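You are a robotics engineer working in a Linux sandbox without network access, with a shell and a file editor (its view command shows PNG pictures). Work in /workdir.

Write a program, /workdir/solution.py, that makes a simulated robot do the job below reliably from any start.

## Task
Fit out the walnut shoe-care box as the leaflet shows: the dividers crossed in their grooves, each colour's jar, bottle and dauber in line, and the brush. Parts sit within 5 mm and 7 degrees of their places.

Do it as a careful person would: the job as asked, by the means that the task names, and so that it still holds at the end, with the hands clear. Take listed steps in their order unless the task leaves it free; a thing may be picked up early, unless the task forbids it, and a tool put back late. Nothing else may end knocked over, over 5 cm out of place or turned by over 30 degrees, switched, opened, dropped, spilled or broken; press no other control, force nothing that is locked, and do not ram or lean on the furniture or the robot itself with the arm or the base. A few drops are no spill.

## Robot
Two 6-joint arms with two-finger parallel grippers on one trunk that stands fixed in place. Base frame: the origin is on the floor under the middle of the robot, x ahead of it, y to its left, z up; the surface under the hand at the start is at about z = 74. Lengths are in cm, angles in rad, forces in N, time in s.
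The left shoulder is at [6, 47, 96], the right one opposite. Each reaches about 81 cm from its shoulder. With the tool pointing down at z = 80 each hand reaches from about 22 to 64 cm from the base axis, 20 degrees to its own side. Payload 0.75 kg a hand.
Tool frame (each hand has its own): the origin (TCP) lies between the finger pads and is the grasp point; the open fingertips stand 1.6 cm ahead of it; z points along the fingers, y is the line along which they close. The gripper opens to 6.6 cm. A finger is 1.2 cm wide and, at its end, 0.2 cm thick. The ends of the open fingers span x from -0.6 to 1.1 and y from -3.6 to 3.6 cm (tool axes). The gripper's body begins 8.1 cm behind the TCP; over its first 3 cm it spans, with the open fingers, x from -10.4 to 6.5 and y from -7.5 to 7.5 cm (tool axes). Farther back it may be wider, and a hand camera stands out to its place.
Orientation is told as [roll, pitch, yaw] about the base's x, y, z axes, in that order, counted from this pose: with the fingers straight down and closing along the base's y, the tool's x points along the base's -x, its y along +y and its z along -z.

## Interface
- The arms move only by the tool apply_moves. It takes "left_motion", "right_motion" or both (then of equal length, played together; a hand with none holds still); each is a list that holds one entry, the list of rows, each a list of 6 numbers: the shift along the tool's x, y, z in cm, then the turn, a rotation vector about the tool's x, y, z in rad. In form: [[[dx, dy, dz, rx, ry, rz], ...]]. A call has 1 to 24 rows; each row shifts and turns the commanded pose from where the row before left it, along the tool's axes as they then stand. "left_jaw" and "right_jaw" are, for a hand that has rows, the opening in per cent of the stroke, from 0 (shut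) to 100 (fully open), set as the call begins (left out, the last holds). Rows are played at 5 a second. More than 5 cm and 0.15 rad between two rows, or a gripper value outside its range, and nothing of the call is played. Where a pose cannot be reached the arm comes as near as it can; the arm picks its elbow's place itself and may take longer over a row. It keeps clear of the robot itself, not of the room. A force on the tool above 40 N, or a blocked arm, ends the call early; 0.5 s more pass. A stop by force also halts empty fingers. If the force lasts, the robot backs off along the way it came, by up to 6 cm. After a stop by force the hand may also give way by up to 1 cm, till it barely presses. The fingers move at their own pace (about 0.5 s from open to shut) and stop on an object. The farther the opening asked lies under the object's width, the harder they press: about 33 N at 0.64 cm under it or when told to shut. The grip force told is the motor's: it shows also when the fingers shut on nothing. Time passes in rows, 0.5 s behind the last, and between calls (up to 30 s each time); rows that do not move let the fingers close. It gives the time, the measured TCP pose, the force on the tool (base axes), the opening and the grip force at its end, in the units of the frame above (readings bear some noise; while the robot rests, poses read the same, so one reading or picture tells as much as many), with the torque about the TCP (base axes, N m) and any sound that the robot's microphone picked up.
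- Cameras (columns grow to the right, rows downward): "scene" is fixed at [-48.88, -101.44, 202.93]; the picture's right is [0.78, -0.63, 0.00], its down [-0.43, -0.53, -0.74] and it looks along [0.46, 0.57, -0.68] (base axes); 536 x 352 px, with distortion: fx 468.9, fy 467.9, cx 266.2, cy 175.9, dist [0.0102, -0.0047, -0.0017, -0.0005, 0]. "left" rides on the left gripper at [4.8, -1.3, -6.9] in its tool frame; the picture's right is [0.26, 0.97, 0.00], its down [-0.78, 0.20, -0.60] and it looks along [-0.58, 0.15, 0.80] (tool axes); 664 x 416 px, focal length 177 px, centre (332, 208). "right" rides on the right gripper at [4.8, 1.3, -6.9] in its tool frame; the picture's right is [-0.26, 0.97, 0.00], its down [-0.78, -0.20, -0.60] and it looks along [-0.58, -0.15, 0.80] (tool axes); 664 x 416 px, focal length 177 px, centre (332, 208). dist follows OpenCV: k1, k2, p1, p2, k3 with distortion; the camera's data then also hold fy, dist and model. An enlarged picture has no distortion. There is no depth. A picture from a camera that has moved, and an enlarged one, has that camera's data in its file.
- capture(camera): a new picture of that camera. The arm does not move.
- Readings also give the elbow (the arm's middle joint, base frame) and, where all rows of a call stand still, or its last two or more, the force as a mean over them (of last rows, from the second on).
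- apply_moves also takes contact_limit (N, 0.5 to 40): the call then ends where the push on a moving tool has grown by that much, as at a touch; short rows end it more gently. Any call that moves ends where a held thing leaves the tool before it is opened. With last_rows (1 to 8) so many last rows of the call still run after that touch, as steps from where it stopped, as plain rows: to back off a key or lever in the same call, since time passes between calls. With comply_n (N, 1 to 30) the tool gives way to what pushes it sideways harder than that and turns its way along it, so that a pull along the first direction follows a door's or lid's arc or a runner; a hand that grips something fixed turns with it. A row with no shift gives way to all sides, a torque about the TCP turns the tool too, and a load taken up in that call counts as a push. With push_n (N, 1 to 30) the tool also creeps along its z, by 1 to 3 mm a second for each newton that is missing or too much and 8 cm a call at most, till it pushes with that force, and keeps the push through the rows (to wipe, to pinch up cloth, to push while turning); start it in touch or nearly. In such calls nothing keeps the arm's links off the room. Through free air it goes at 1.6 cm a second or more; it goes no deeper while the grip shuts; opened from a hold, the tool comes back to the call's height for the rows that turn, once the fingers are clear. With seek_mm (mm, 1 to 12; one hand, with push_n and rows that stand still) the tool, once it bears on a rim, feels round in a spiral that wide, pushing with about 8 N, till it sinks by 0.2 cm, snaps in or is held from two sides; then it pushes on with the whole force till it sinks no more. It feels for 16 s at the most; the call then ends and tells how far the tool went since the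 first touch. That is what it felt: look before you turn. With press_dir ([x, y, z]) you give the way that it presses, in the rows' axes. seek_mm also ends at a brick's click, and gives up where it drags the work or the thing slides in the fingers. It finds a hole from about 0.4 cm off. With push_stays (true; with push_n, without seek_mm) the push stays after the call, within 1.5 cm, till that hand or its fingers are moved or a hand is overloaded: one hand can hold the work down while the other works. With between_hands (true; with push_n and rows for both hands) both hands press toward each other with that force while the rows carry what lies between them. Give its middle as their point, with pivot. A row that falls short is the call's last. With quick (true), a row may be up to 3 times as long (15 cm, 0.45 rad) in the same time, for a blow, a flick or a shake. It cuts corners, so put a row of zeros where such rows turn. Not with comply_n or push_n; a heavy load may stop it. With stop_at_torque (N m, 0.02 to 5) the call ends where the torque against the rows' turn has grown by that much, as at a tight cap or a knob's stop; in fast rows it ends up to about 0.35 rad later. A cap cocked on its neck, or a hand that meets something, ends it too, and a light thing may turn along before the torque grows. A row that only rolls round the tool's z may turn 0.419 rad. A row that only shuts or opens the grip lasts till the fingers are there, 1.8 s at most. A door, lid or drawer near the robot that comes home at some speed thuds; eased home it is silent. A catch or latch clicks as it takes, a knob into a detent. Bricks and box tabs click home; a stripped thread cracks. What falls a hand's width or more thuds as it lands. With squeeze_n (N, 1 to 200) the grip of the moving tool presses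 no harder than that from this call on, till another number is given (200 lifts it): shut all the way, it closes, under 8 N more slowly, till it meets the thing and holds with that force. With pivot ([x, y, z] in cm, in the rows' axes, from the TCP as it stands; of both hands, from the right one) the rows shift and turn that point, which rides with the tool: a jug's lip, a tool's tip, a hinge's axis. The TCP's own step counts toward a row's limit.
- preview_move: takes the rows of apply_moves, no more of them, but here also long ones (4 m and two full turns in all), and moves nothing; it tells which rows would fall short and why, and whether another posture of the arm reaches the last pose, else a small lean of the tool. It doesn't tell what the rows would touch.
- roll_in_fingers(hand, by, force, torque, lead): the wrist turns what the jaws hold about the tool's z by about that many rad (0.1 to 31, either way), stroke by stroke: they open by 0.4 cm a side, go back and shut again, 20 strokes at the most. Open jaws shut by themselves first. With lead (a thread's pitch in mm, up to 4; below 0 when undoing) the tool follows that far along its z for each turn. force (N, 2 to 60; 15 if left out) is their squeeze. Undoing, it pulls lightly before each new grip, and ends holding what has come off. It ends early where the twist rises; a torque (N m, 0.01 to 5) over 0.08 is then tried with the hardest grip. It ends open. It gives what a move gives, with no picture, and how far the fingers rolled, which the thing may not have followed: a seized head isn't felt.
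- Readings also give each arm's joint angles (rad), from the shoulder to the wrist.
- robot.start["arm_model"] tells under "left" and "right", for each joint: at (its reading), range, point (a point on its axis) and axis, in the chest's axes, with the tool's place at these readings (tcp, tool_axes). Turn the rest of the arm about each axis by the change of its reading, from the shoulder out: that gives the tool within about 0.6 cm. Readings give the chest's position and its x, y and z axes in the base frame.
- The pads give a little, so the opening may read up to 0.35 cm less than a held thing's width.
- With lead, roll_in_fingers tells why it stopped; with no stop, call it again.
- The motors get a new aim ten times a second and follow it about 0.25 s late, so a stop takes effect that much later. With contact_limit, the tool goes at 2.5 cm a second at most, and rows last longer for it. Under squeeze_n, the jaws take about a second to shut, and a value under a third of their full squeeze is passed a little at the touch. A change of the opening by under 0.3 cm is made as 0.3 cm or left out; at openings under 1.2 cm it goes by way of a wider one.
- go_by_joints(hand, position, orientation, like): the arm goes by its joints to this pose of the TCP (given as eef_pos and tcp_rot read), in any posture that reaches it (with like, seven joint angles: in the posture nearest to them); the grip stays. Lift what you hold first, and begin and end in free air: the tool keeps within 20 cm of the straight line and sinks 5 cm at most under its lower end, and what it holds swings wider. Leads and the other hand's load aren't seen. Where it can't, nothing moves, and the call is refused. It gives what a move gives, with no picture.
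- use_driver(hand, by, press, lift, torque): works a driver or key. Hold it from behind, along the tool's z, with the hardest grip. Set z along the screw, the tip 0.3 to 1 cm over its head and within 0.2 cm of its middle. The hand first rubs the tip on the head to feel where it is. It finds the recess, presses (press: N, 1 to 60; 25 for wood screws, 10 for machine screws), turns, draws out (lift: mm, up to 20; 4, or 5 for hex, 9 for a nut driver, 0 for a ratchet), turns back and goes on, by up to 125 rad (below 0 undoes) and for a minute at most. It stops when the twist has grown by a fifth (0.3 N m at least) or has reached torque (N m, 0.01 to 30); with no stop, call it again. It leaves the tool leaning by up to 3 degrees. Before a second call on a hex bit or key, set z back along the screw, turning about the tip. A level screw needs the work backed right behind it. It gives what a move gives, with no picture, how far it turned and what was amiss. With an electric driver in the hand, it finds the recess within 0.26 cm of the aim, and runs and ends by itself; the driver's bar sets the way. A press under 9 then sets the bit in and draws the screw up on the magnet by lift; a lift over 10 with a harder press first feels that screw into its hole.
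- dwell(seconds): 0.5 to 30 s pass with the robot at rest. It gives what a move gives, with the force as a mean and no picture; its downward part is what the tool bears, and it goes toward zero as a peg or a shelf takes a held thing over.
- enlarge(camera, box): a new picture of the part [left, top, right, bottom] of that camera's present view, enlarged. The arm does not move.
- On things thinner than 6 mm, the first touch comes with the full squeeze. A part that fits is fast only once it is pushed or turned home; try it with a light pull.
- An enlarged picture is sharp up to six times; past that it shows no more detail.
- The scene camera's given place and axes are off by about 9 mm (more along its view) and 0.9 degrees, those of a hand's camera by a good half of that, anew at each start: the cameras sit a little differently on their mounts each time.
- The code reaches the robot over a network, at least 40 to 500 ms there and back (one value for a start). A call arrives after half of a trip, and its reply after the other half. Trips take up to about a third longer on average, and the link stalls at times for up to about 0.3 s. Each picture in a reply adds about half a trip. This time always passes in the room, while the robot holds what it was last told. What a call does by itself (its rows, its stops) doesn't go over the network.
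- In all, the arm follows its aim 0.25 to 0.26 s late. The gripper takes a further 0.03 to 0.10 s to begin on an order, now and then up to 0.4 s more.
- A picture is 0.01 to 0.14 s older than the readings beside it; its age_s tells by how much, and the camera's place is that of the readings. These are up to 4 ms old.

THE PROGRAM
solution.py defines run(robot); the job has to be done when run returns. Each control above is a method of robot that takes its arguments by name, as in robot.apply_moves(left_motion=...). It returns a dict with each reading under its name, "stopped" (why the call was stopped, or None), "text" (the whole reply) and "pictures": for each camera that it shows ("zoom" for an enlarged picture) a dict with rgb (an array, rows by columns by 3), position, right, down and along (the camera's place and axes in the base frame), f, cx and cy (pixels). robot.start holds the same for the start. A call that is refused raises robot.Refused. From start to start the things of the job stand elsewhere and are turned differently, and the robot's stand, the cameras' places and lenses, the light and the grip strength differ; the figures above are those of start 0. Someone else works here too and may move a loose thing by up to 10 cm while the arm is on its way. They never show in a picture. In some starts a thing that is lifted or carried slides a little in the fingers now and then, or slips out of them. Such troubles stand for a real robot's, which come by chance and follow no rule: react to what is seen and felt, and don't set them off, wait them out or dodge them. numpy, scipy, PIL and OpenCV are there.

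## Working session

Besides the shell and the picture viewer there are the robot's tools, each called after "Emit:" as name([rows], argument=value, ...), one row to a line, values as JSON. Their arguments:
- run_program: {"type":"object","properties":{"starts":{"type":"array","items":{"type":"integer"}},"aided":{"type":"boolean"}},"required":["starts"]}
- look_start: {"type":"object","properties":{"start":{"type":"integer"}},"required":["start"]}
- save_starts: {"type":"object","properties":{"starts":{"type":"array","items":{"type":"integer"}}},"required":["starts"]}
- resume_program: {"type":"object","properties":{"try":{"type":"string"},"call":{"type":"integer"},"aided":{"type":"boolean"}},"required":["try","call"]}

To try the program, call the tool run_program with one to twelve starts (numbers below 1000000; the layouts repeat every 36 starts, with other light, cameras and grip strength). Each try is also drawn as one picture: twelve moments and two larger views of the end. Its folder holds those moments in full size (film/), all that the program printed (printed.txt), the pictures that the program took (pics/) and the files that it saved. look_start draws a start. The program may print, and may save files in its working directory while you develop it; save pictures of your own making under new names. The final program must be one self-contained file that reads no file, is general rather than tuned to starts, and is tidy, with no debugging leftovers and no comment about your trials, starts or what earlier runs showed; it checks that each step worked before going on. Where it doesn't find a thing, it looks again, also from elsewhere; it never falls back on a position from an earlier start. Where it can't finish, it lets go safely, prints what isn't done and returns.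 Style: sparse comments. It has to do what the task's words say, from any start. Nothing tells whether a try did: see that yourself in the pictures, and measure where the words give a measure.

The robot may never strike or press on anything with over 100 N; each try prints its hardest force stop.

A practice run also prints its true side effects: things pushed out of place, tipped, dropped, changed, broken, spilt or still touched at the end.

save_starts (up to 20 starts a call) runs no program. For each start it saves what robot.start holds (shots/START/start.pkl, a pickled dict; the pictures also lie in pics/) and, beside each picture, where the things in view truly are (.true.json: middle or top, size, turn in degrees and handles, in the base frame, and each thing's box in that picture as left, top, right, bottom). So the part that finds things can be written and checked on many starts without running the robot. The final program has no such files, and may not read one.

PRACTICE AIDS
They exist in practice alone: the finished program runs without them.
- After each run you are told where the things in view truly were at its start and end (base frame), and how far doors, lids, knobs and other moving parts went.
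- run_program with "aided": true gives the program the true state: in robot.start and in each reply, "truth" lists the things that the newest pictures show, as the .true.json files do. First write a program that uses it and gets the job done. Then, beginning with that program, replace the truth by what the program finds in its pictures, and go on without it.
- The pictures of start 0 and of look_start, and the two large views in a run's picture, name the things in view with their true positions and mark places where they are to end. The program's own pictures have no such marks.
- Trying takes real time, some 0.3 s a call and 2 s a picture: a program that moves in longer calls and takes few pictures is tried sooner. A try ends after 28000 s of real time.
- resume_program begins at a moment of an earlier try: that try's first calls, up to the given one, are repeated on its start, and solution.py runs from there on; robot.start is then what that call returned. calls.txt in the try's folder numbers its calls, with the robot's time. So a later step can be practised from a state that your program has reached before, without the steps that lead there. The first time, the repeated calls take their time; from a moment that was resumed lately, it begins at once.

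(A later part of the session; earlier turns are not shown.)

```bash
cd /workdir; cat src/e_world.py src/g_plan.py
```

```text
# ---------------------------------------------------------------- what is where

CONTACT = np.array([PAD, 0, 0.9])
HALF_TURN = planar(0, 0, 0, np.pi)


def ring(radius, z, n=6):
    return [(radius * math.cos(a), radius * math.sin(a), z) for a in np.arange(n) * 2 * np.pi / n]


def grid(xs, ys, zs):
    return list(itertools.product(xs, ys, zs))


def block(*size):
    s = Shape()
    s.blocks = [((-size[0] / 2, -size[1] / 2, 0), (size[0] / 2, size[1] / 2, size[2]))]
    return s


class Kind:
    """A sort of part. Probes are (material, weight, points): inside it, or with a weight below 0 beside it."""

    def __init__(self, name, shape, probes, size, width=0.0, opening=0.0, holds=(), base=0.0, rack=None, sure=1.3):
        self.name, self.shape, self.probes, self.size = name, shape, probes, np.array(size)
        self.width, self.opening, self.bases, self.rack, self.sure = width, opening, (base,), rack, sure
        self.round = size[0] == size[1]
        self.middle = np.array([0, 0, size[2] / 2])
        r = size[1] / 2
        self.balls = np.array([(x, 0, z, r) for x in np.linspace(r - size[0] / 2, size[0] / 2 - r, 1 if self.round else 9)
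                               for z in np.linspace(r, size[2] - r, 4 if self.round else 2)])
        self.turns = np.array([planar(0, 0, 0, a) for a in np.arange(0, 2 * np.pi, np.pi / (12 if self.round else 1))])
        self.leans = np.tile(np.radians(np.arange(-48, 65, 8)), len(holds))
        self.holds = np.repeat(np.array(holds, float).reshape(-1, 3), len(self.leans) // max(1, len(holds)), 0)
        self.grasps = np.array([tool_pose(p, 0, lean) @ pose(-CONTACT) for p, lean in zip(self.holds, self.leans)])


BOX = Kind("box", box_shape(), [
    ("felt", 0.3, grid((-3.5, -1, 1.5), (-5, 0, 5, 10), [1]) + grid((-4, 0, 4), [-11.9], [1])),
    ("walnut", 0.7, grid((-7.1, 5.2, 7.1), np.arange(-8, 15, 3.1), [4]) + grid((-5, -1, 3), (-14.6, -9, 14.6), [4])),
    ("walnut", -0.3, grid((-9.5, 9.5), (-10, 0, 10), [4.5]) + grid((-4, 4), (-17, 17), [4.5]))], (15.2, 30.1, RIM))


def divider_kind(long):
    half = 11.65 if long else 5.85
    xs = [x for x in np.arange(0.7 - half, half - 0.5, (half - 0.7) / (7 if long else 4)) if not long or abs((x + 2.9) % 5.8 - 2.9) > 0.6]
    probes = [("pine top", 1, grid(xs, [0], [3.4])), ("pine top", -0.8, grid(xs, (-0.9, 0.9), [3.4])),
              ("pine top", -0.2, grid((-half - 1, half + 1), [0], [3.4]))]
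    holds = [(x, 0, 2.75) for x in ((-8.7, -2.9, 2.9, 8.7) if long else (-2.9, 2.9))]
    return Kind("long divider" if long else "short divider", divider_shape(long), probes, (2 * half, 0.6, 3.4), 0.6, 2.4, holds,
                0.8, block(1.3 * half, 2.0, 2.0), 1.2)


LONG, SHORT = divider_kind(True), divider_kind(False)
JARS = [Kind(c + " jar", jar_shape(c), [(c + " top", 0.7, ring(1.5, 5.3) + ring(0.6, 5.3, 3)), (c + " top", -0.7, ring(3, 5.3)),
                                        (c, 0.3, ring(1.2, 3.8))],
             (4.6, 4.6, 5.3), 4.1, 5.7, [(0, 0, 4.6)]) for c in COLOURS]
BOTTLES = [Kind(c + " bottle", bottle_shape(c), [("white top", 0.6, ring(0.7, 8.4)), ("white top", -0.6, ring(1.9, 8.4)),
                                                 (c, 0.6, ring(1.8, 4.8)), (c, -0.3, ring(3.8, 4))],
                (4.5, 4.5, 8.4), 2.3, 4.0, [(0, 0, 7.35)], sure=1.25) for c in COLOURS]
DAUBERS = [Kind(c + " dauber", dauber_shape(c), [(c, 0.7, ring(0.6, 9.6)), (c, 0.4, grid([0], [0], (4.4, 5.2, 6, 6.8))),
                                                 (c, -1, ring(1.7, 5.2) + ring(2, 9.6))],
                (2.2, 2.2, 10.4), 2.2, 3.7, [(0, 0, 9.3)], 0.6, block(4.2, 4.2, 3.0), 1.0) for c in COLOURS]
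BRUSH = Kind("brush", brush_shape(), [("beech top", 1, grid(np.linspace(-5.2, 5.2, 6), (-1, 1), [4.8])),
                                      ("beech top", -0.8, grid((-4, 0, 4), (-2.7, 2.7), [4.8]) + grid((-7.3, 7.3), (-0.8, 0.8), [4.8]))],
             (12.6, 3.6, 5.0), 3.6, 5.3, [(x, 0, 4.2) for x in (-2.5, 0, 2.5)])


class Shot(View):
    """A hand camera's picture; its pose follows the arm's calibration."""

    def __init__(self, arm, picture, angles, opening, zoomed=False):
        covers = [finger_hull(side, opening) for side in (1, -1)]
        super().__init__(picture, arm.mount, 1, covers)
        colour = None if zoomed else table_colour(self.rgb / np.float32(arm.cast), self.free, 0.07)
        if colour is not None:
            arm.level = 0.3 * arm.level + 0.7 * colour.mean()
        self.rgb *= np.float32(TABLE_COLOUR.mean() / (arm.level * (0.9 if zoomed else 1) * arm.cast))
        self.arm, self.angles = arm, angles
        self.refresh()

    def refresh(self):
        self.camera, self.tool = self.arm.camera(self.angles), self.arm.true_pose(self.angles)


def learn_camera(arm, takes):
    """Finds the camera's colour cast, and its place beside the fingers, from (picture, angles, opening)."""
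    mount = arm.mount
    views = [View(p, mount, 1, [finger_hull(side, opening) for side in (1, -1)]) for p, _, opening in takes]
    colours = [c for c in (table_colour(v.rgb, v.free, 0.3) for v in views) if c is not None] or [TABLE_COLOUR]
    arm.cast = np.median([c / c.mean() for c in colours], 0) * TABLE_COLOUR.mean() / TABLE_COLOUR
    arm.level = np.median([c.mean() for c in colours])
    gain = TABLE_COLOUR.mean() / (arm.level * arm.cast)
    sights = [(View(p, mount, gain), finger_shape(side, opening), np.eye(4)) for p, _, opening in takes[:5] for side in (1, -1)]
    found = max((fit(sights, loose((0, 0, 0), (0.4, 0.4, 0.8), 0, mount[:3, :3])) for _ in range(2)), key=lambda f: f.score)
    arm.mount = inv(found.motion) @ mount if found.score > 0.4 else mount


class Calibration:
    """A Kalman filter over both arms' errors and the box's place, fed by every picture of the box."""

    ARM = [0.02, 0.012, 0.012, 0.04, 0.03, 0.04, 0.08, 0.08, 0.1, 0.009, 0.009, 0.009]
    JITTER = np.array([0.5, 0.6, 0.8, 2.0, 2.0, 1.5]) / 1000

    def __init__(self, arms):
        self.arms = arms
        self.place = np.zeros(3)
        self.covariance = np.diag(np.r_[self.ARM, self.ARM, 1, 1, 1] ** 2)

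    @property
    def box(self):
        return planar(self.place[0], self.place[1], TABLE, self.place[2])

    def put_box(self, T, shift=1.2, yaw=0.06):
        self.place = np.array([T[0, 3], T[1, 3], heading(T[:3, 0])])
        self.covariance[24:] = self.covariance[:, 24:] = 0
        self.unsettle(shift, yaw)

    def unsettle(self, shift, yaw):
        self.covariance[24:, 24:] += np.diag([shift, shift, yaw]) ** 2

    def expect(self, shot):
        """How the box seems to move in a shot with each unknown, and with the joints' play."""
        shot.refresh()
        centre, first = shot.tool[:3, 3], 12 * self.arms.index(shot.arm)
        slopes = np.zeros((6, 27))
        for k in range(12):
            D = shot.camera @ inv(shot.arm.camera(shot.angles, shot.arm.error + 1e-4 * np.eye(12)[k]))
            slopes[:, first + k] = np.r_[carry(D, centre) - centre, turn_of(D[:3, :3])] / 1e-4
        slopes[0, 24] = slopes[1, 25] = 1
        slopes[:, 26] = np.r_[np.cross(UP, centre - self.box[:3, 3]), UP]
        play = slopes[:, first:first + 6] * self.JITTER
        return centre, slopes, play @ play.T + np.diag([0.03] * 3 + [0.0015] * 3) ** 2

    def freedom(self, shot):
        centre, slopes, noise = self.expect(shot)
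        return Freedom(centre, np.linalg.cholesky(slopes @ self.covariance @ slopes.T + 4 * noise))

    def update(self, shot, freedom, found):
        centre, slopes, noise = self.expect(shot)
        seen = np.r_[carry(found.motion, centre) - centre, turn_of(found.motion[:3, :3])]
        evidence = np.linalg.inv(found.information - 0.999 * np.eye(6))
        S = slopes @ self.covariance @ slopes.T + noise + 6 * freedom.basis @ evidence @ freedom.basis.T
        S = S * max(1, seen @ np.linalg.solve(S, seen) / 16)
        gain = self.covariance @ slopes.T @ np.linalg.inv(S)
        change = gain @ seen
        self.covariance = self.covariance - gain @ S @ gain.T
        for k, arm in enumerate(self.arms):
            arm.error = arm.error + change[12 * k:12 * k + 12]
        self.place = self.place + change[24:]
        shot.refresh()


class Chart:
    """Several views, laid over level planes, in which parts are sought by their probes."""

    def __init__(self, views, low=(18, -62), high=(86, 62), cell=0.3):
        self.views, self.cell = views, cell
        xs, ys = (np.arange(a, b, cell) for a, b in zip(low, high))
        self.floor = np.stack(np.meshgrid(xs, ys, [TABLE], indexing="ij"), -1)[:, :, 0].astype(np.float32)
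        self.levels, self.maps = {}, {}

    def level(self, z):
        if z not in self.levels:
            X, self.levels[z] = self.floor + np.float32([0, 0, z]), []
            for view in self.views:
                uv, ray = view.project(X).astype(np.float32), X - np.float32(view.eye)
                far = (ray * ray).sum(-1)
                weight = cv2.remap(view.free, uv, None, cv2.INTER_NEAREST) * np.maximum(-ray[..., 2], 0) * 900 / far ** 1.5
                self.levels[z].append((uv, weight.astype(np.float32)))
        return self.levels[z]

    def map(self, material, z):
        z = round(z * 2.5) / 2.5
        if (material, z) not in self.maps:
            level = self.level(z)
            total = sum(w * cv2.remap(v.likeness(material), uv, None, cv2.INTER_LINEAR) for v, (uv, w) in zip(self.views, level))
            self.maps[material, z] = total / (sum(w for _, w in level) + 0.03)
        return self.maps[material, z]

    def peaks(self, kind, rest, yaws, count, apart=2.0):
        """The likeliest poses of a kind that rests as given, turned by any of the yaws."""
        best, which = np.full(self.floor.shape[:2], -9, np.float32), np.zeros(self.floor.shape[:2])
        rows, cols = best.shape
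        for yaw in yaws:
            score = np.zeros_like(best)
            for material, weight, points in kind.probes:
                for x, y, z in carry(planar(0, 0, 0, yaw) @ rest, points):
                    i, j = round(x / self.cell), round(y / self.cell)
                    if z > 0 and abs(i) < rows and abs(j) < cols:
                        part = self.map(material, z)[max(i, 0):rows + min(i, 0), max(j, 0):cols + min(j, 0)]
                        score[max(-i, 0):rows + min(-i, 0), max(-j, 0):cols + min(-j, 0)] += np.float32(weight / len(points)) * part
            which[score > best] = yaw
            best = np.maximum(best, score)
        cv2.rectangle(best, (0, 0), (cols - 1, rows - 1), -9, int(6 / self.cell))
        found = []
        for _ in range(count):
            i, j = np.unravel_index(best.argmax(), best.shape)
            found.append((float(best[i, j]), planar(*self.floor[i, j], which[i, j]) @ rest))
            cv2.circle(best, (int(j), int(i)), int(apart / self.cell), -9, -1)
        return found


class Ground:
    """The bare table, and how high the unknown things on it can be: no view passes through them."""

    def __init__(self, chart, box):
        self.floor, self.cell, self.front = chart.floor, chart.cell, None
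        self.bare = (chart.map("table", 0) > 0.6).astype(np.uint8)
        self.relief, solid = np.zeros(self.bare.shape, np.float32), self.floor[..., 0] > box[0, 3] - 18
        for z in np.arange(0, 13, 1.6):
            through = sum((w > 0.1) * cv2.remap(v.likeness("table"), uv, None, cv2.INTER_LINEAR) ** 2
                          for v, (uv, w) in zip(chart.views, chart.level(z)))
            solid &= through < 0.7
            self.relief[solid] = z + 1.6
        self.relief = cv2.morphologyEx(self.relief, cv2.MORPH_OPEN, np.ones((9, 9)))
        leaflet = (self.floor[..., 0] - box[0, 3] - 19) / 0.55
        self.relief = np.clip(np.maximum(self.relief, leaflet), 0, 28).astype(np.float32)

    def explain(self, things):
        self.front = min(T[0, 3] for _, T in things)
        for shape, T in things:
            X = carry(inv(T), self.floor)
            self.relief[(np.abs(X - shape.centre)[..., :2] < shape.extent[:2] + 2.5).all(-1)] = 0
        self.relief = cv2.dilate(self.relief, np.ones((7, 7)))

    def cells(self, X):
        return tuple(np.clip(np.rint((X[:, :2] - self.floor[0, 0, :2]) / self.cell), 0, np.array(self.bare.shape) - 1).astype(int).T)

    def height(self, X):
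        return self.relief[self.cells(X)]


# ---------------------------------------------------------------- planning

LIFT = 4.4


class Seat:
    """A place for a part, in the box's frame if it lies in the box."""

    def __init__(self, kind, T, boxed=True):
        self.kind, self.T, self.boxed = kind, T, boxed


STEPS = [[Seat(LONG, planar(*CROSS, FLOOR, np.pi / 2))],
         [Seat(SHORT, planar(CROSS[0], y, FLOOR, 0)) for y in GROOVES],
         [Seat(kind, pose((JAR_ROW, y, FLOOR))) for kind, y in zip(JARS, COLUMNS)],
         [Seat(kind, pose((BOTTLE_ROW, y, FLOOR))) for kind, y in zip(BOTTLES, COLUMNS)],
         [Seat(kind, pose((HOLE_ROW, y, FLOOR))) for kind, y in zip(DAUBERS, COLUMNS)],
         [Seat(BRUSH, pose((0, BAY, FLOOR)))]]


class Leg:
    """One pick and one placing: the arm, its grasp in the part's frame, and the part's turns at both ends."""

    def __init__(self, cost, part=None, seat=None, arm=None, grasp=None, turns=None):
        self.cost, self.part, self.seat, self.arm, self.grasp, self.turns = cost, part, seat, arm, grasp, turns
        self.relay = False


class Planner:
    def __init__(self, bench):
        self.bench, self.known, self.failures = bench, {}, []

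    def costs(self, arm, part, T, grasps=None):
        """The cost of holding the part at T, for each of its turns and grasps."""
        kind = part.kind
        tools = T @ kind.turns[:, None] @ (kind.grasps if grasps is None else grasps)
        cost = 0.7 * arm.strain(tools) + 0.3 * arm.strain(shifted(tools, LIFT * UP)) + 1.5 * (1 + tools[..., 2, 2])
        cost[(np.abs(tools[..., 2, 1]) > 0.25) | (tools[..., 2, 2] > -0.4)] = np.inf
        fair = np.isfinite(cost)
        if fair.any():
            balls = gripper_balls(arm.side, kind.opening)
            body = balls[:, 3] > 1.5
            fingers, depth = self.bench.room(tools[fair], balls[~body], part)
            rest, deeper = self.bench.room(tools[fair], balls[body], part)
            cost[fair] += (8 * np.maximum(0.5 - fingers, 0) ** 2 + 2 * np.maximum(1.5 - rest, 0) ** 2 + 0.15 * np.maximum(depth, deeper)
                           + np.where((fingers < -0.15) | (rest < 0.1), np.inf, 0))
            for hand, tool in self.failures:
                if hand == arm.hand:
                    cost[fair] += 1.5 * np.exp(-((tools[fair] - tool) ** 2 * (20, 20, 20, 1)).sum((1, 2)) / 4)
        return cost

    def options(self, arm, part, T):
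        key = arm.hand, id(part), T.tobytes()
            self.known[key] = self.costs(arm, part, T)

    def leg(self, part, source, seat):
        kind, best = part.kind, Leg(np.inf)
        for arm in self.bench.arms:
            pick, place = self.options(arm, part, source), self.options(arm, part, self.bench.where(seat))
            cost = pick.min(0) + place.min(0) + 0.04 * kind.holds[:, 0] ** 2 + 0.5 * (kind.leans < -0.1)
            g = cost.argmin()
            if cost[g] < best.cost:
                best = Leg(cost[g], part, seat, arm, kind.grasps[g], kind.turns[[pick[:, g].argmin(), place[:, g].argmin()]])
        return best

    def stations(self, part):
        """Free places where the part can wait for another grasp."""
        bench, kind, seats = self.bench, part.kind, []
        if kind in DAUBERS:
            seats = STEPS[4]
        elif kind.round:
            seats = STEPS[2] + STEPS[3]
        seats = [s for s in seats if not bench.crowded(part, bench.where(s))]
        if kind in DAUBERS:
            return seats
        spots = []
        for x, y in itertools.product(np.arange(bench.ground.front, 60, 3.0), np.arange(-27, 28, 3.0)):
            for yaw in [0] if kind.round else np.arange(6) * np.pi / 6:
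                T = planar(x, y, TABLE, yaw)
                if bench.ground.bare[bench.ground.cells(carry(T, kind.balls[:, :3]))].all() and carry(T, kind.balls[:, :3])[:, 0].min() > bench.ground.front - 1:
                    spots.append(T)
        if spots:
            spots = np.array(spots)
            spots = spots[bench.room(shifted(spots, 2 * UP), kind.balls, part)[0] > 1.5]
            reach = np.max([np.linalg.norm(spots[:, :3, 3] - arm.links.shoulder, axis=1) for arm in bench.arms], 0)
            seats += [Seat(kind, T, False) for T in spots[np.argsort(reach, kind="stable")][:8 if kind.round else 30]]
        return seats

    def plan(self, part, seat):
        """The first leg of the easiest way to the seat."""
        source = self.bench.where(part)
        best = self.leg(part, source, seat)
        toll = 2.5 if part.kind in JARS + BOTTLES else 4.0
        if best.cost > toll + 1.5:
            for station in self.stations(part):
                first = self.leg(part, source, station)
                if station is not seat and first.cost + toll < best.cost:
                    first.cost += toll + self.leg(part, self.bench.where(station), seat).cost
                    first.relay = True
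                    best = min(best, first, key=lambda leg: leg.cost)
        return best

    def next_leg(self, seats):
        """Among the open seats of a step, those whose parts have to change hands come first."""
        self.known = {}
        legs = [self.plan(part, seat) for seat in seats for part in self.bench.parts
                if part.kind is seat.kind and part.T is not None and part.seat is None]
        legs = [leg for leg in legs if np.isfinite(leg.cost)]
        waiting = [leg for leg in legs if leg.part.boxed]
        relays = [leg for leg in legs if leg.relay]
        if seats[0].kind is SHORT or not legs:
            return min(waiting or legs, key=lambda leg: leg.cost, default=None)
        return max(waiting or relays or legs, key=lambda leg: leg.cost)
```

```bash
cd /workdir; cat src/f_bench.py; cat dev/pics.py
```

```text
# ---------------------------------------------------------------- the bench as the pictures show it

SURVEY = [((33, 8, 100), -10, 10), ((52, 8, 99), -25, 22), ((44, 14, 100), -65, 15),
          ((54, 36, 99), -45, 5), ((44, 30, 99), 15, 12), ((30, 30, 101), 0, 0)]
STOCK = [LONG] + [SHORT] * 3 + BOTTLES + JARS + DAUBERS + [BRUSH]


def gripper_balls(side, opening):
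    """Rows of x, y, z and radius in the tool's frame."""
    balls = [(4.9, -1.3 * side, -7.9, 1.9), (3.5, -1.0 * side, -10.0, 1.6), (-5, 0, -10.8, 2.8), (-8, 0, -10.8, 2.8),
             (0, 0, -9.6, 2.6), (0, 0, -14, 4), (0, 0, -19, 4), (-5, 0, -15, 3)]
    for sign in (1, -1):
        balls += [(0, sign * (opening / 2 + 2.6), -6, 2.3), (0, sign * 5.2, -9.6, 2.6)]
        for d in (0.05, 0.8, 1.7, 2.8, 4.0, 5.2):
            r = 0.05 + 0.15 * d
            for x in np.linspace(r - 0.5 - 0.326 * d, 0.5 + 0.227 * d - r, 2 if d < 1 else 3):
                balls.append((PAD + x, sign * (opening / 2 + 0.06 + 0.239 * d), TIP - d, r))
    return np.array(balls)


class Part:
    """A part's pose is kept in the box's frame while it is in the box, and is None while it is held or lost."""

    def __init__(self, kind):
        self.kind, self.T, self.boxed, self.seat = kind, None, False, None
        self.last = np.array([45.0, 0.0, TABLE])


class Bench:
    def __init__(self, robot):
        self.robot = robot
        self.arms = [Arm(robot, hand) for hand in HANDS]
        self.calibration = Calibration(self.arms)
        self.parts, self.racks = [Part(kind) for kind in STOCK], []
        self.ground = self.busy = None

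    @property
    def box(self):
        return self.calibration.box

    def where(self, part):
        return self.box @ part.T if part.boxed else part.T

    def put(self, part, T, box=None):
        local = inv(self.box if box is None else box) @ T
        part.boxed = bool((np.abs(carry(local, part.kind.middle)[:2]) < BOX.size[:2] / 2).all())
        part.T, part.last = local if part.boxed else T, carry(T, part.kind.middle)

    def things(self, without=None):
        """Shapes and poses of all that is known to stand on the table."""
        parts = [(p.kind.shape, self.where(p)) for p in self.parts if p.T is not None and p is not without]
        return parts + self.racks + ([(BOX.shape, self.box)] if self.calibration.place.any() else [])

    def room(self, poses, balls, without=None):
        """For each pose, the balls' least distance from known things, and their depth in what may be a thing."""
        X = carry(poses, balls[:, :3]).reshape(-1, 3)
        radii = np.tile(balls[:, 3], len(X) // len(balls))
        free = X[:, 2] - TABLE
        for shape, T in self.things(without):
            local = carry(inv(T), X)
            near = np.flatnonzero((np.abs(local - shape.centre) < shape.extent + 3 + radii[:, None]).all(1))
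            free[near] = np.minimum(free[near], shape.distance(local[near]))
        depth = (self.ground.height(X) if self.ground else 12) + TABLE + radii - X[:, 2]
        return (free - radii).reshape(-1, len(balls)).min(1), np.maximum(depth.reshape(-1, len(balls)).max(1), 0)

    def travel(self, arm, goal):
        """Takes the arm to the goal's angles, as low over everything as is safe."""
        balls = gripper_balls(arm.side, max(arm.opening, arm.jaw))
        if arm.held:
            part, grasp = arm.held
            balls = np.vstack([balls, np.c_[carry(inv(grasp), part.kind.balls[:, :3]), part.kind.balls[:, 3]]])
        start = arm.now
        line = arm.true_pose(np.linspace(start, goal, 2 + int(np.abs(goal - start).max() / 0.04)))
        heights, routes = line[:, 2, 3].copy(), []
        apart = np.linalg.norm(line[:, None, :2, 3] - line[[0, -1], :2, 3], axis=2)
        excused = np.maximum(self.room(line[[0, -1]], balls)[1] - 0.4 * apart, 0).max(1)
        for rise in np.arange(0, 22, 1.5):
            line[:, 2, 3] = np.maximum(heights, min(heights[0], heights[-1]) + rise)
            path = arm.angles(line)[0]
            free, depth = self.room(arm.true_pose(path), balls)
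            lack = np.maximum(np.minimum(0.6 + 0.5 * apart.min(1), 1.8) - free, 0).max()
            routes.append((30 * lack + 2 * np.maximum(depth - excused, 0).max() + rise, rise, path, line[:, 2, 3] - heights))
            if routes[-1][0] == rise:
                break
        _, _, path, raised = min(routes, key=lambda route: route[:2])
        if raised[0] > 1:
            arm.glide(arm.true_pose(path[0]), 3.0)
        if raised[-1] > 1:
            arm.follow(path[1:])
            arm.glide(arm.true_pose(goal), 3.0)
        else:
            arm.follow(np.vstack([path[1:], goal]))

    def park(self, arm):
        goal = arm.angles(tool_pose((30, 42 * arm.side, 106), -0.2 * arm.side, 0.1))[0]
        if np.abs(arm.now - goal).max() > 0.15:
            self.travel(arm, goal)

    def call(self, arm):
        """Clears the table for this arm."""
        self.busy = arm
        for other in self.arms:
            if other is not arm:
                self.park(other)

    def take(self, arm):
        return self.robot.capture(camera=arm.hand)["pictures"][arm.hand], arm.now, arm.opening

    def shoot(self, arm):
        return Shot(arm, *self.take(arm))

    def vantage(self, arm, target, distance, tried=()):
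        """Angles from which the camera sees the target well, unlike those tried, and what they cost."""
        radial = heading(target - arm.links.shoulder)
        choices = itertools.product(np.radians(np.arange(-90, 91, 18)), np.radians(np.arange(-10, 51, 12)), (-0.8, 0, 0.8), (0, 5))
        T = np.array([tool_pose(target, radial + a, lean, roll) @ pose((-2.5, 0, -distance - more)) for a, lean, roll, more in choices])
        c, cost = arm.angles(T)[0], arm.strain(T) + 0.1 * (np.linalg.norm(T[:, :3, 3] - target, axis=1) - distance)
        free, depth = self.room(T, gripper_balls(arm.side, OPEN))
        cost += 10 * np.maximum(2.8 - free, 0) + depth
        eyes = (T @ arm.mount)[:, :3, 3]
        for shape, where in self.things():
            back = inv(where)
            if shape.distance(carry(back, target)[None])[0] > 0.2:
                cost += 1.5 * shape.hides(np.tile(carry(back, target), (len(T), 1)), carry(back, eyes))
        for other in tried:
            cost += 4 * np.exp(-((c - other) ** 2).sum(1) / 0.8)
        return c[cost.argmin()], cost.min()

    def view(self, target, distance, shots=(), arms=None):
        """A picture of the target from a new side, by the arm that takes it most easily."""
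        offers = []
        for arm in arms or self.arms:
            goal, cost = self.vantage(arm, np.array(target), distance, [s.angles for s in shots if s.arm is arm])
            offers.append((cost + (arm is not self.busy) + 99 * bool(arm.held), arm, goal))
        _, arm, goal = min(offers, key=lambda offer: offer[0])
        self.call(arm)
        arm.jaw = arm.jaw if arm.held else OPEN
        self.travel(arm, goal)
        return self.shoot(arm)

    def anchor(self, shot):
        """Ties a picture to the box, if it shows it."""
        appears = self.see_box(shot) if self.box_share(shot) > 0.1 else None
        if appears is not None:
            shot.camera = self.box @ inv(appears) @ shot.camera
        return appears is not None

    def blockers(self, shot, without=None):
        held = shot.arm.held
        return self.things(without) + ([(held[0].kind.shape, shot.tool @ inv(held[1]))] if held and held[0] is not without else [])

    def box_share(self, shot):
        return shot.sees(carry(self.box, grid((-7, 0, 7), (-14, -7, 0, 7, 14), [RIM]))).mean()

    def see_box(self, shot):
        """Refines the calibration by a picture, and gives the box's pose as it appears there."""
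        blockers = [(shape, T) for shape, T in self.blockers(shot) if shape is not BOX.shape]
        freedom = self.calibration.freedom(shot)
        found = fit([(shot, BOX.shape, self.box)], freedom, blockers)
        print("   box fit", round(found.score, 2), found.count, gap(self.box, found.motion @ self.box).round(3))  # dbg
        if found.score < 0.3 or found.count < 40:
            return None
        appears = inv(shot.camera) @ found.motion @ self.box
        self.calibration.update(shot, freedom, found)
        return shot.camera @ appears

    def find_box(self, shots):
        chart = Chart(shots, (10, -46), (86, 44), 0.6)
        self.calibration.put_box(chart.peaks(BOX, np.eye(4), np.radians(np.arange(0, 360, 8)), 1)[0][1])
        rough, guesses = self.box, []
        shots = sorted(shots, key=lambda s: -self.box_share(s) / np.linalg.norm(s.eye - rough[:3, 3]) ** 0.5)
        for flip, along in itertools.product((np.eye(4), HALF_TURN), (-3, 3)):
            T = rough @ pose((0, along, 0)) @ flip
            fits = [fit([(s, BOX.shape, T)], loose(rough[:3, 3], (1.5, 2, 1), (0.03, 0.03, 0.08))) for s in shots[:3]]
            guesses.append((np.mean([f.score for f in fits]), max(fits, key=lambda f: f.score).motion @ T))
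        self.calibration.put_box(max(guesses, key=lambda guess: guess[0])[1], 1.5)
        return sum(self.see_box(s) is not None for s in shots if self.box_share(s) > 0.3) > 1

    def measure(self, part, T, shots, shift=0.4, tilt=0.0):
        """Fits a part, near T, to the pictures that show it best."""
        kind, blockers = part.kind, self.things(part)
        X = carry(T, grid(*[(-a / 2.5, a / 2.5) for a in kind.size[:2]], kind.size[2] * np.array([0.4, 1])))

        def worth(shot):
            seen = shot.sees(X)
            for shape, where in blockers:
                seen &= ~shape.hides(carry(inv(where), X), carry(inv(where), shot.eye))
            return seen.mean() ** 2 / np.linalg.norm(shot.eye - T[:3, 3])

        upright = abs(T[2, 2]) > 0.9
        freedom = loose(carry(T, kind.middle), (shift, shift, 0.12 + 4 * tilt), (tilt, tilt, 0 if kind.round and upright else shift / 8))
        best = sorted(shots, key=worth)[:-5:-1]
        found = fit([(s, kind.shape, T) for s in best if s is best[0] or worth(s) > 0.005], freedom, blockers)
        return found.score * min(1, found.count / 25), found.motion @ T

    def crowded(self, part, T):
        X = carry(T, part.kind.balls[:, :3])
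        return any((shape.distance(carry(inv(where), X)) < 0).mean() > 0.25 for shape, where in self.things(part))

    def find(self, part, chart):
        """Looks for a part all over a chart."""
        kind, guesses = part.kind, []
        yaws = [0] if kind.round else np.arange(0, np.pi, 0.8 / kind.size[0])
        for likely, T in chart.peaks(kind, pose((0, 0, kind.bases[0])), yaws, 14 if kind is SHORT else 5):
            if likely > 0.4 and not self.crowded(part, T):
                score, T = self.measure(part, T, chart.views)
                guesses.append((likely + 1.5 * score, score, T))
                if len(guesses) == 4:
                    break
        total, score, T = max(guesses, key=lambda guess: guess[0], default=(0, 0, None))
        print("   find", kind.name, round(total, 2), round(score, 2), None if T is None else T[:3, 3].round(1))  # dbg
        if total > kind.sure and score > 0.25:
            self.put(part, T)
        return part.T is not None

    def locate(self, part):
        """Looks for a part around where it was last, from more and more sides."""
        part.T, part.seat, shots = None, None, []
        centre = np.r_[part.last[:2], TABLE + 3]
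        for reach in (0, 0, 0, 9, 9, 9):
            angle = 2.1 * len(shots)
            shots.append(self.view(centre + reach * np.array([math.cos(angle), math.sin(angle), 0]), 22, shots))
            self.anchor(shots[-1])
            if len(shots) > 1 and self.find(part, Chart(shots, centre[:2] - 21 - reach, centre[:2] + 21 + reach)):
                return True
        return False

    def relocate_box(self):
        centre, shots = self.box[:3, 3] + 3 * UP, []
        for _ in range(3):
            shots.append(self.view(centre, 26, shots))
        return self.find_box(shots)

    def survey(self):
        shots = []
        for arm in self.arms:
            self.call(arm)
            takes = []
            for (x, y, z), azimuth, lean in SURVEY:
                self.travel(arm, arm.angles(tool_pose((x, y * arm.side, z), math.radians(azimuth) * arm.side, math.radians(lean)))[0])
                takes.append(self.take(arm))
            learn_camera(arm, takes)
            shots += [Shot(arm, *take) for take in takes]
        found = self.find_box(shots)
        for arm in self.arms[::-1]:
            near = []
            for offset in ((0, 0, 3), (0, 0, 3), (0, 0, 3), (10, 14 * arm.side, 3)):
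                near.append(self.view(self.box[:3, 3] + offset, 20, near, [arm]))
                if self.box_share(near[-1]) > 0.3:
                    self.see_box(near[-1])
            shots += near
        if not found and not self.find_box(shots):
            return False
        for shot in shots:
            shot.refresh()
        chart = Chart(shots)
        self.ground = Ground(chart, self.box)
        for part in self.parts:
            self.find(part, chart)
        self.racks = [(p.kind.rack, shifted(p.T, (0, 0, TABLE - p.T[2, 3]))) for p in self.parts if p.T is not None and p.kind.rack]
        self.ground.explain(self.things())
        return True
import pickle,sys,cv2,numpy as np,glob
d=glob.glob('/workdir/runs/'+sys.argv[1]+'*')[0]; R=pickle.load(open(d+'/rec.pkl','rb'))
P=[r for n,k,r in R['calls'] if n in('capture','enlarge')]
ims=[]; opts=[a for a in sys.argv[2:] if '=' in a]; o=dict(a.split('=') for a in opts); sc=float(o.get('s',1.5)); cols=int(o.get('c',2))
for k in [int(a) for a in sys.argv[2:] if '=' not in a]:
    r=P[k-1]; im=cv2.imdecode(list(r['pictures'].values())[0]['rgb'],1)[...,::-1]
    im=np.clip(255*(im/255.)**.75,0,255).astype(np.uint8)
    im=cv2.resize(im,None,fx=sc,fy=sc,interpolation=cv2.INTER_CUBIC)
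    if o.get('e','1')=='1':
      for i,u in enumerate(R.get('fits',{}).get(k,[])[-4:]):
        for x,y in ((u+.5)*sc).astype(int):
            if 0<x<im.shape[1] and 0<y<im.shape[0]: im[y-1:y+1,x]=[(0,255,255),(255,0,255),(255,255,0),(0,255,0)][i%4]
    im=im[:int(float(o.get('h',300))*sc),int(float(o.get('x0',60))*sc):int(float(o.get('x1',604))*sc)].copy()
    cv2.putText(im,str(k),(5,20),0,.7,(255,255,255),2); ims.append(im)
    if 't' in o: print(k,[(t['name'][:14],t['centre'],t['yaw'],t['tilt']) for t in r.get('truth',[]) if o['t'] in t['name']])
ims+=[ims[0]*0]*(-len(ims)%cols)
cv2.imwrite('/workdir/view/a.png',np.vstack([np.hstack(ims[i:i+cols]) for i in range(0,len(ims),cols)]))
```

Emit:
run_program(starts=[1,6,10,5], aided=true)

```text
start 1: the program ran to its end; ended at 995 s after 577 calls; force stops 0; side effects: none; picture: runs/019_start1/film.png
truly, at the start (base frame, cm): walnut shoe-care box middle [42.5, -3.6, 76.2], turned -82.0 degrees; long divider middle [26.3, -1.4, 76.5], turned -86.0 degrees; short divider middle [31.1, -25.8, 76.5], turned 11.0 degrees; short divider middle [31.9, -29.9, 76.5], turned 11.0 degrees; short divider middle [32.7, -34.0, 76.5], turned 11.0 degrees; black polish jar middle [42.1, 17.6, 76.6], turned -109.0 degrees; black tint bottle middle [31.1, 25.7, 78.2], turned 136.0 degrees; black dauber middle [56.8, -31.3, 79.8], turned -72.0 degrees; brown polish jar middle [26.9, 15.7, 76.6], turned 118.0 degrees; brown tint bottle middle [66.6, 21.1, 78.2], turned 167.0 degrees; brown dauber middle [48.8, -33.9, 79.8], turned -72.0 degrees; red polish jar middle [56.8, 5.2, 76.6], turned -18.0 degrees; red tint bottle middle [25.2, 33.7, 78.2], turned 83.0 degrees; red dauber middle [44.8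, -35.2, 79.8], turned -72.0 degrees; blue polish jar middle [51.7, 25.7, 76.6], turned -166.0 degrees; blue tint bottle middle [40.8, 28.8, 78.2], turned 119.0 degrees
truly, at the end (base frame, cm): walnut shoe-care box middle [42.5, -3.7, 76.2], turned -82.0 degrees; long divider middle [41.1, -1.1, 76.7], turned -82.0 degrees; short divider middle [41.8, -6.9, 76.7], turned 8.0 degrees; short divider middle [41.1, -1.1, 76.7], turned -172.0 degrees; short divider middle [40.3, 4.6, 76.7], turned -172.0 degrees; black polish jar middle [36.9, 7.1, 77.6], turned -116.0 degrees; black tint bottle middle [42.7, 8.0, 79.2], turned 119.0 degrees; black dauber middle [47.1, 8.5, 80.2], turned 43.0 degrees; brown polish jar middle [37.8, 1.3, 77.6], turned 111.0 degrees; brown tint bottle middle [43.8, 2.2, 79.2], turned 159.0 degrees; red polish jar middle [38.7, -4.3, 77.6], turned -10.0 degrees; red tint bottle middle [44.4, -3.5, 79.2], turned -60.0 degrees; red dauber middle [48.7, -2.9, 80.2], turned -4.0 degrees; blue polish jar middle [39.6, -10.0, 77.6], turned 82.0 degrees; blue tint bottle middle [45.2, -9.5, 79.2], turned -39.0 degrees; buffing brush middle [49.9, -22.5, 76.5], turned -91.0 degrees

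start 6: the program ran to its end; ended at 1509 s after 752 calls; force stops 0; side effects: none; picture: runs/019_start6/film.png
truly, at the start (base frame, cm): walnut shoe-care box middle [52.4, 1.2, 76.2], turned -89.0 degrees; long divider middle [36.6, -0.2, 76.5], turned -105.0 degrees; short divider middle [39.0, -18.4, 76.5], turned -5.0 degrees; short divider middle [38.7, -22.6, 76.5], turned -5.0 degrees; short divider middle [38.3, -26.8, 76.5], turned -5.0 degrees; black polish jar middle [55.9, 23.3, 76.6], turned -120.0 degrees; black tint bottle middle [45.4, 34.1, 78.2], turned -127.0 degrees; black dauber middle [63.0, -28.8, 79.8], turned -100.0 degrees; brown polish jar middle [35.2, 25.6, 76.6], turned -97.0 degrees; brown tint bottle middle [67.1, 11.8, 78.2], turned -172.0 degrees; brown dauber middle [54.8, -27.3, 79.8], turned -100.0 degrees; red polish jar middle [65.1, 34.8, 76.6], turned 49.0 degrees; red tint bottle middle [64.0, 22.9, 78.2], turned -175.0 degrees; red dauber middle [50.6, -26.6, 79.8], turned -100.0 degrees; blue polish jar middle [47.3, 23.3, 76.6], turned -53.0 degrees; blue tint bottle middle [67.6, -7.9, 78.2], turned -101.0 degrees
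truly, at the end (base frame, cm): walnut shoe-care box middle [52.5, 1.3, 76.2], turned -89.0 degrees; long divider middle [51.3, 4.0, 76.7], turned -89.0 degrees; short divider middle [51.5, -1.8, 76.7], turned -178.0 degrees; short divider middle [51.4, 4.0, 76.7], turned 1.0 degrees; short divider middle [51.1, 9.8, 76.7], turned -179.0 degrees; black polish jar middle [48.3, 12.4, 77.6], turned -133.0 degrees; black tint bottle middle [53.8, 12.7, 79.2], turned -110.0 degrees; black dauber middle [58.4, 13.0, 80.2], turned -158.0 degrees; brown polish jar middle [48.5, 6.7, 77.6], turned -35.0 degrees; brown tint bottle middle [54.0, 6.7, 79.2], turned 145.0 degrees; brown dauber middle [58.5, 7.1, 80.2], turned -37.0 degrees; red polish jar middle [48.6, 1.1, 77.6], turned 36.0 degrees; red tint bottle middle [54.5, 1.1, 79.2], turned -173.0 degrees; red dauber middle [58.7, 1.3, 80.2], turned 22.0 degrees; blue polish jar middle [48.8, -4.9, 77.6], turned 39.0 degrees; blue tint bottle middle [54.7, -4.6, 79.2], turned -55.0 degrees

start 10: the program ran to its end; ended at 436 s after 247 calls; force stops 0; side effects: none; picture: runs/019_start10/film.png
truly, at the start (base frame, cm): walnut shoe-care box middle [52.7, -11.5, 76.2], turned -90.0 degrees; long divider middle [39.1, -15.8, 76.5], turned -82.0 degrees; short divider middle [39.2, -33.8, 76.5], turned 16.0 degrees; short divider middle [40.4, -37.9, 76.5], turned 16.0 degrees; short divider middle [41.6, -41.9, 76.5], turned 16.0 degrees; black polish jar middle [66.1, -20.2, 76.6], turned 80.0 degrees; black tint bottle middle [44.9, 14.5, 78.2], turned -58.0 degrees; black dauber middle [65.8, -44.2, 79.8], turned -90.0 degrees; brown polish jar middle [36.6, 9.8, 76.6], turned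 14.0 degrees; brown tint bottle middle [64.8, 2.0, 78.2], turned 97.0 degrees; brown dauber middle [57.4, -44.3, 79.8], turned -90.0 degrees; red polish jar middle [67.4, -12.4, 76.6], turned -92.0 degrees; red tint bottle middle [37.8, 27.4, 78.2], turned 169.0 degrees; red dauber middle [53.2, -44.3, 79.8], turned -90.0 degrees; blue polish jar middle [71.3, 20.4, 76.6], turned -64.0 degrees; blue tint bottle middle [53.2, 13.6, 78.2], turned 41.0 degrees
truly, at the end (base frame, cm): walnut shoe-care box middle [52.6, -11.6, 76.2], turned -90.0 degrees; long divider middle [51.5, -8.9, 76.7], turned -90.0 degrees; short divider middle [51.4, -8.9, 76.7], turned 0.0 degrees; short divider middle [51.5, -3.1, 76.7], turned 180.0 degrees; short divider middle [51.5, -14.6, 76.7], turned 0.0 degrees; black polish jar middle [48.7, -0.1, 77.6], turned 109.0 degrees; black tint bottle middle [44.9, 14.5, 78.2], turned -58.0 degrees; black dauber middle [65.8, -44.2, 79.8], turned -90.0 degrees; brown polish jar middle [48.6, -5.7, 77.6], turned 0.0 degrees; brown tint bottle middle [64.8, 2.0, 78.2], turned 97.0 degrees; red polish jar middle [68.7, -6.7, 76.6], turned -91.0 degrees; red tint bottle middle [37.8, 27.4, 78.2], turned 169.0 degrees; red dauber middle [53.2, -44.3, 79.8], turned -90.0 degrees; blue polish jar middle [48.6, -17.4, 77.6], turned -155.0 degrees; blue tint bottle middle [53.2, 13.6, 78.2], turned 41.0 degrees; blue dauber middle [61.6, -44.3, 79.8], turned -90.0 degrees

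start 5: the program ran to its end; ended at 1330 s after 685 calls; force stops 0; side effects: none; picture: runs/019_start5/film.png
truly, at the start (base frame, cm): walnut shoe-care box middle [48.3, -8.7, 76.2], turned 96.0 degrees; long divider middle [26.7, -7.3, 76.5], turned -89.0 degrees; short divider middle [29.5, -30.1, 76.5], turned -13.0 degrees; short divider middle [28.5, -34.2, 76.5], turned -13.0 degrees; short divider middle [27.6, -38.3, 76.5], turned -13.0 degrees; black polish jar middle [38.7, 15.4, 76.6], turned -133.0 degrees; black tint bottle middle [39.6, 23.9, 78.2], turned 46.0 degrees; black dauber middle [55.6, -40.0, 79.8], turned -92.0 degrees; brown polish jar middle [34.5, 5.8, 76.6], turned -83.0 degrees; brown tint bottle middle [47.5, 25.9, 78.2], turned -108.0 degrees; brown dauber middle [47.2, -39.8, 79.8], turned -92.0 degrees; red polish jar middle [58.6, 11.7, 76.6], turned -100.0 degrees; red tint bottle middle [56.7, 29.4, 78.2], turned 78.0 degrees; red dauber middle [43.0, -39.7, 79.8], turned -92.0 degrees; blue polish jar middle [58.4, 22.0, 76.6], turned 171.0 degrees; blue tint bottle middle [26.5, 25.6, 78.2], turned 40.0 degrees
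truly, at the end (base frame, cm): walnut shoe-care box middle [48.3, -8.7, 76.2], turned 96.0 degrees; long divider middle [49.6, -11.3, 76.7], turned -84.0 degrees; short divider middle [50.3, -17.1, 76.7], turned 5.0 degrees; short divider middle [49.6, -11.3, 76.7], turned -174.0 degrees; short divider middle [49.1, -5.5, 76.7], turned -175.0 degrees; black polish jar middle [53.5, -19.7, 77.6], turned 143.0 degrees; black tint bottle middle [47.7, -20.3, 79.2], turned -9.0 degrees; black dauber middle [43.3, -20.6, 80.2], turned -71.0 degrees; brown polish jar middle [52.9, -13.7, 77.6], turned -92.0 degrees; brown tint bottle middle [47.2, -14.3, 79.2], turned 123.0 degrees; brown dauber middle [42.7, -14.9, 80.2], turned -56.0 degrees; red polish jar middle [52.0, -8.2, 77.6], turned -139.0 degrees; red tint bottle middle [46.7, -8.6, 79.2], turned -39.0 degrees; red dauber middle [42.1, -9.1, 80.2], turned -56.0 degrees; blue polish jar middle [51.6, -2.5, 77.6], turned 115.0 degrees; blue tint bottle middle [45.9, -3.0, 79.2], turned -60.0 degrees
```

```bash
cd /workdir; for s in 1 6 10 5; do echo == $s; grep -E "MISHAP|STOP|Error|  pick|placed|Mishap" runs/019_start$s/log.txt | cut -c1-150 | tail -12; tail -12 runs/019_start$s/log.txt | cut -c1-170; done
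```

```text
== 1
  pick brush right score 0.57 off [ 0.01  0.11  0.02  0.    0.   -0.01] lean 0 
MISHAP the fingers missed the brush opening 3.92 [ 47.7 -23.3  79.9]
  pick brush right score 0.58 off [-0.    0.09  0.    0.    0.   -0.01] lean 0 
MISHAP the fingers missed the brush opening 3.92 [ 47.7 -23.2  79.8]
  pick brush right score 0.58 off [ 0.05  0.08 -0.01  0.    0.   -0.01] lean 0 
MISHAP the fingers missed the brush opening 3.92 [ 47.8 -23.   80. ]
  pick brush right score 0.6 off [ 0.01  0.11  0.01  0.    0.   -0.01] lean 0 
MISHAP the fingers missed the brush opening 3.92 [ 47.7 -22.9  79.9]
  pick brush right score 0.58 off [-0.02  0.1  -0.    0.    0.   -0.01] lean 0 
MISHAP the fingers missed the brush opening 3.92 [ 47.7 -22.7  80. ]
  pick brush right score 0.58 off [ 0.01  0.12  0.01  0.    0.   -0.01] lean 0 
MISHAP the fingers missed the brush opening 3.92 [ 47.7 -22.6  79.9]
  inspect black bottle 0.52 [-0.441 -0.074  0.025 -0.016  0.05   0.003]
  inspect brown bottle 0.63 [ 0.146 -0.109  0.081 -0.001  0.006 -0.   ]
  inspect red bottle 0.56 [ 0.167  0.107  0.041  0.011 -0.019  0.002]
  inspect blue bottle 0.72 [ 0.014 -0.09   0.029  0.013  0.001  0.001]
  inspect black jar 0.52 [ 0.026 -0.175 -0.057 -0.035 -0.026  0.002]
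  inspect brown jar 0.56 [-0.064 -0.034  0.017  0.006  0.013  0.002]
  inspect red jar 0.52 [ 0.021 -0.051 -0.051 -0.027  0.024  0.003]
  inspect blue jar 0.6 [ 0.084 -0.084 -0.063 -0.02   0.031  0.004]
  inspect black dauber 0.75 [-0.054 -0.028 -0.093 -0.009  0.002  0.003]
  inspect brown dauber 0.69 [-0.165 -0.023 -0.006 -0.004  0.003  0.005]
  inspect red dauber 0.67 [-0.07   0.091 -0.05   0.     0.006  0.004]
  inspect blue dauber 0.77 [ 0.031  0.027 -0.069 -0.006  0.006  0.004]
== 6
  pick brush right score 0.56 off [-0.06 -0.1  -0.09  0.    0.   -0.01] lean 16 
MISHAP the fingers missed the brush opening 3.91 [ 55.3 -15.6  80.2]
  pick brush right score 0.56 off [-0.02  0.09  0.    0.    0.   -0.  ] lean 16 
MISHAP the fingers missed the brush opening 4.71 [ 55.1 -15.3  79.5]
  pick brush right score 0.53 off [-0.   -0.02  0.01  0.    0.    0.  ] lean 16 
MISHAP the fingers missed the brush opening 4.71 [ 55.2 -15.3  79.9]
  pick brush right score 0.55 off [ 0.05 -0.09  0.    0.    0.   -0.  ] lean 16 
MISHAP the fingers missed the brush opening 3.91 [ 55.3 -15.7  80.2]
  pick brush right score 0.55 off [ 0.11  0.02  0.03  0.    0.   -0.  ] lean 16 
MISHAP the fingers missed the brush opening 3.91 [ 55.3 -15.6  80.2]
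  pick brush right score 0.56 off [ 0.1   0.08 -0.02  0.    0.    0.02] lean 16 
MISHAP the fingers missed the brush opening 3.91 [ 55.5 -15.5  80.2]
  inspect black bottle 0.56 [-0.218 -0.122 -0.052 -0.004  0.001  0.003]
  inspect brown bottle 0.64 [-0.155 -0.239  0.003  0.01   0.004 -0.001]
  inspect red bottle 0.64 [ 0.097 -0.075 -0.048  0.002  0.016  0.003]
  inspect blue bottle 0.59 [ 0.19  -0.155 -0.013 -0.021  0.007  0.002]
  inspect black jar 0.53 [ 0.022 -0.056 -0.194  0.001  0.01   0.002]
  inspect brown jar 0.57 [ 0.05  -0.071 -0.051  0.012  0.016  0.001]
  inspect red jar 0.53 [-0.056  0.102 -0.093 -0.001  0.025  0.002]
  inspect blue jar 0.6 [ 0.036 -0.222 -0.08  -0.019  0.019  0.001]
  inspect black dauber 0.72 [ 0.033  0.06  -0.127  0.002  0.002  0.002]
  inspect brown dauber 0.68 [-0.054 -0.02  -0.132 -0.012  0.007 -0.   ]
  inspect red dauber 0.67 [-0.018 -0.011 -0.135 -0.009  0.009 -0.   ]
  inspect blue dauber 0.71 [ 0.019 -0.025 -0.114 -0.005  0.007  0.   ]
== 10
  placed short divider 0.81 [ 0.009 -0.037 -0.032  0.008  0.002  0.002]
  pick blue jar left score 0.4 off [ 0.22  0.03 -0.02  0.    0.    0.  ] lean 40 relay
  placed blue jar 0.51 [ 0.248  0.334 -0.096  0.033 -0.002  0.   ]
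  pick red jar right score 0.02 off [ 0.02 -0.09 -0.01  0.    0.    0.  ] lean 40 
MISHAP the red jar isn't where it was opening 6.56 [ 66.4 -12.2  83.6]
  pick black jar right score 0.41 off [ 0.01  0.11 -0.07  0.    0.    0.  ] lean 32 
  placed black jar 0.5 [-0.037 -0.073  0.032 -0.029  0.027  0.001]
  pick brown jar right score 0.4 off [0.03 0.2  0.01 0.   0.   0.  ] lean 24 
  placed brown jar 0.48 [-0.148  0.078  0.044 -0.027  0.038  0.003]
  pick blue jar right score 0.54 off [-0.06  0.03  0.06  0.    0.    0.  ] lean 2 
  placed blue jar 0.6 [-0.098  0.095 -0.071 -0.019  0.031  0.004]
AttributeError: 'NoneType' object has no attribute 'arm'
Traceback (most recent call last):
  File "solution.py", line 1609, in run
    Job(robot).run()
    ~~~~~~~~~~~~~~^^
  File "solution.py", line 1551, in run
    self.pick(leg)
    ~~~~~~~~~^^^^^
  File "solution.py", line 1395, in pick
    bench, arm, part, kind = self.bench, leg.arm, leg.part, leg.part.kind
                                         ^^^^^^^
AttributeError: 'NoneType' object has no attribute 'arm'

== 5
  pick brush right score 0.61 off [-0.05  0.12  0.    0.    0.   -0.  ] lean 0 relay
MISHAP the fingers missed the brush opening 3.92 [ 51.  -31.5  80.1]
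  pick brush right score 0.61 off [ 0.04  0.14  0.    0.    0.   -0.  ] lean 0 relay
MISHAP the fingers missed the brush opening 3.92 [ 51.  -31.5  79.9]
  pick brush right score 0.6 off [-0.03  0.09  0.01  0.    0.   -0.  ] lean 0 relay
MISHAP the fingers missed the brush opening 3.92 [ 51.  -31.4  80.1]
  pick brush right score 0.61 off [ 0.04  0.12 -0.    0.    0.   -0.01] lean 0 relay
MISHAP the fingers missed the brush opening 3.92 [ 50.9 -31.2  79.9]
  pick brush right score 0.61 off [-0.03  0.19 -0.01  0.    0.   -0.  ] lean 0 relay
MISHAP the fingers missed the brush opening 3.92 [ 50.9 -31.1  79.9]
  pick brush right score 0.62 off [ 0.02  0.07  0.03  0.    0.   -0.  ] lean 0 relay
MISHAP the fingers missed the brush opening 3.92 [ 51.  -30.9  80.1]
  inspect black bottle 0.61 [ 0.035 -0.06  -0.077 -0.015 -0.012  0.001]
  inspect brown bottle 0.63 [-0.173 -0.067 -0.045  0.01   0.005  0.002]
  inspect red bottle 0.56 [-0.379 -0.067 -0.024  0.003  0.026  0.   ]
  inspect blue bottle 0.65 [ 0.147  0.128  0.055  0.002 -0.013 -0.001]
  inspect black jar 0.45 [ 0.079 -0.174  0.042 -0.029 -0.014  0.   ]
  inspect brown jar 0.54 [ 0.132 -0.233 -0.097  0.001 -0.037 -0.001]
  inspect red jar 0.55 [ 0.339  0.273 -0.036  0.042 -0.014 -0.001]
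  inspect blue jar 0.59 [ 0.237  0.205  0.033  0.007 -0.02   0.   ]
  inspect black dauber 0.58 [-0.049 -0.087 -0.21  -0.009  0.007  0.   ]
  inspect brown dauber 0.64 [-0.125  0.142 -0.06   0.018  0.02   0.001]
  inspect red dauber 0.61 [ 0.158 -0.133 -0.05  -0.009 -0.021  0.   ]
  inspect blue dauber 0.59 [-0.079  0.023  0.001  0.01  -0.001  0.   ]
```

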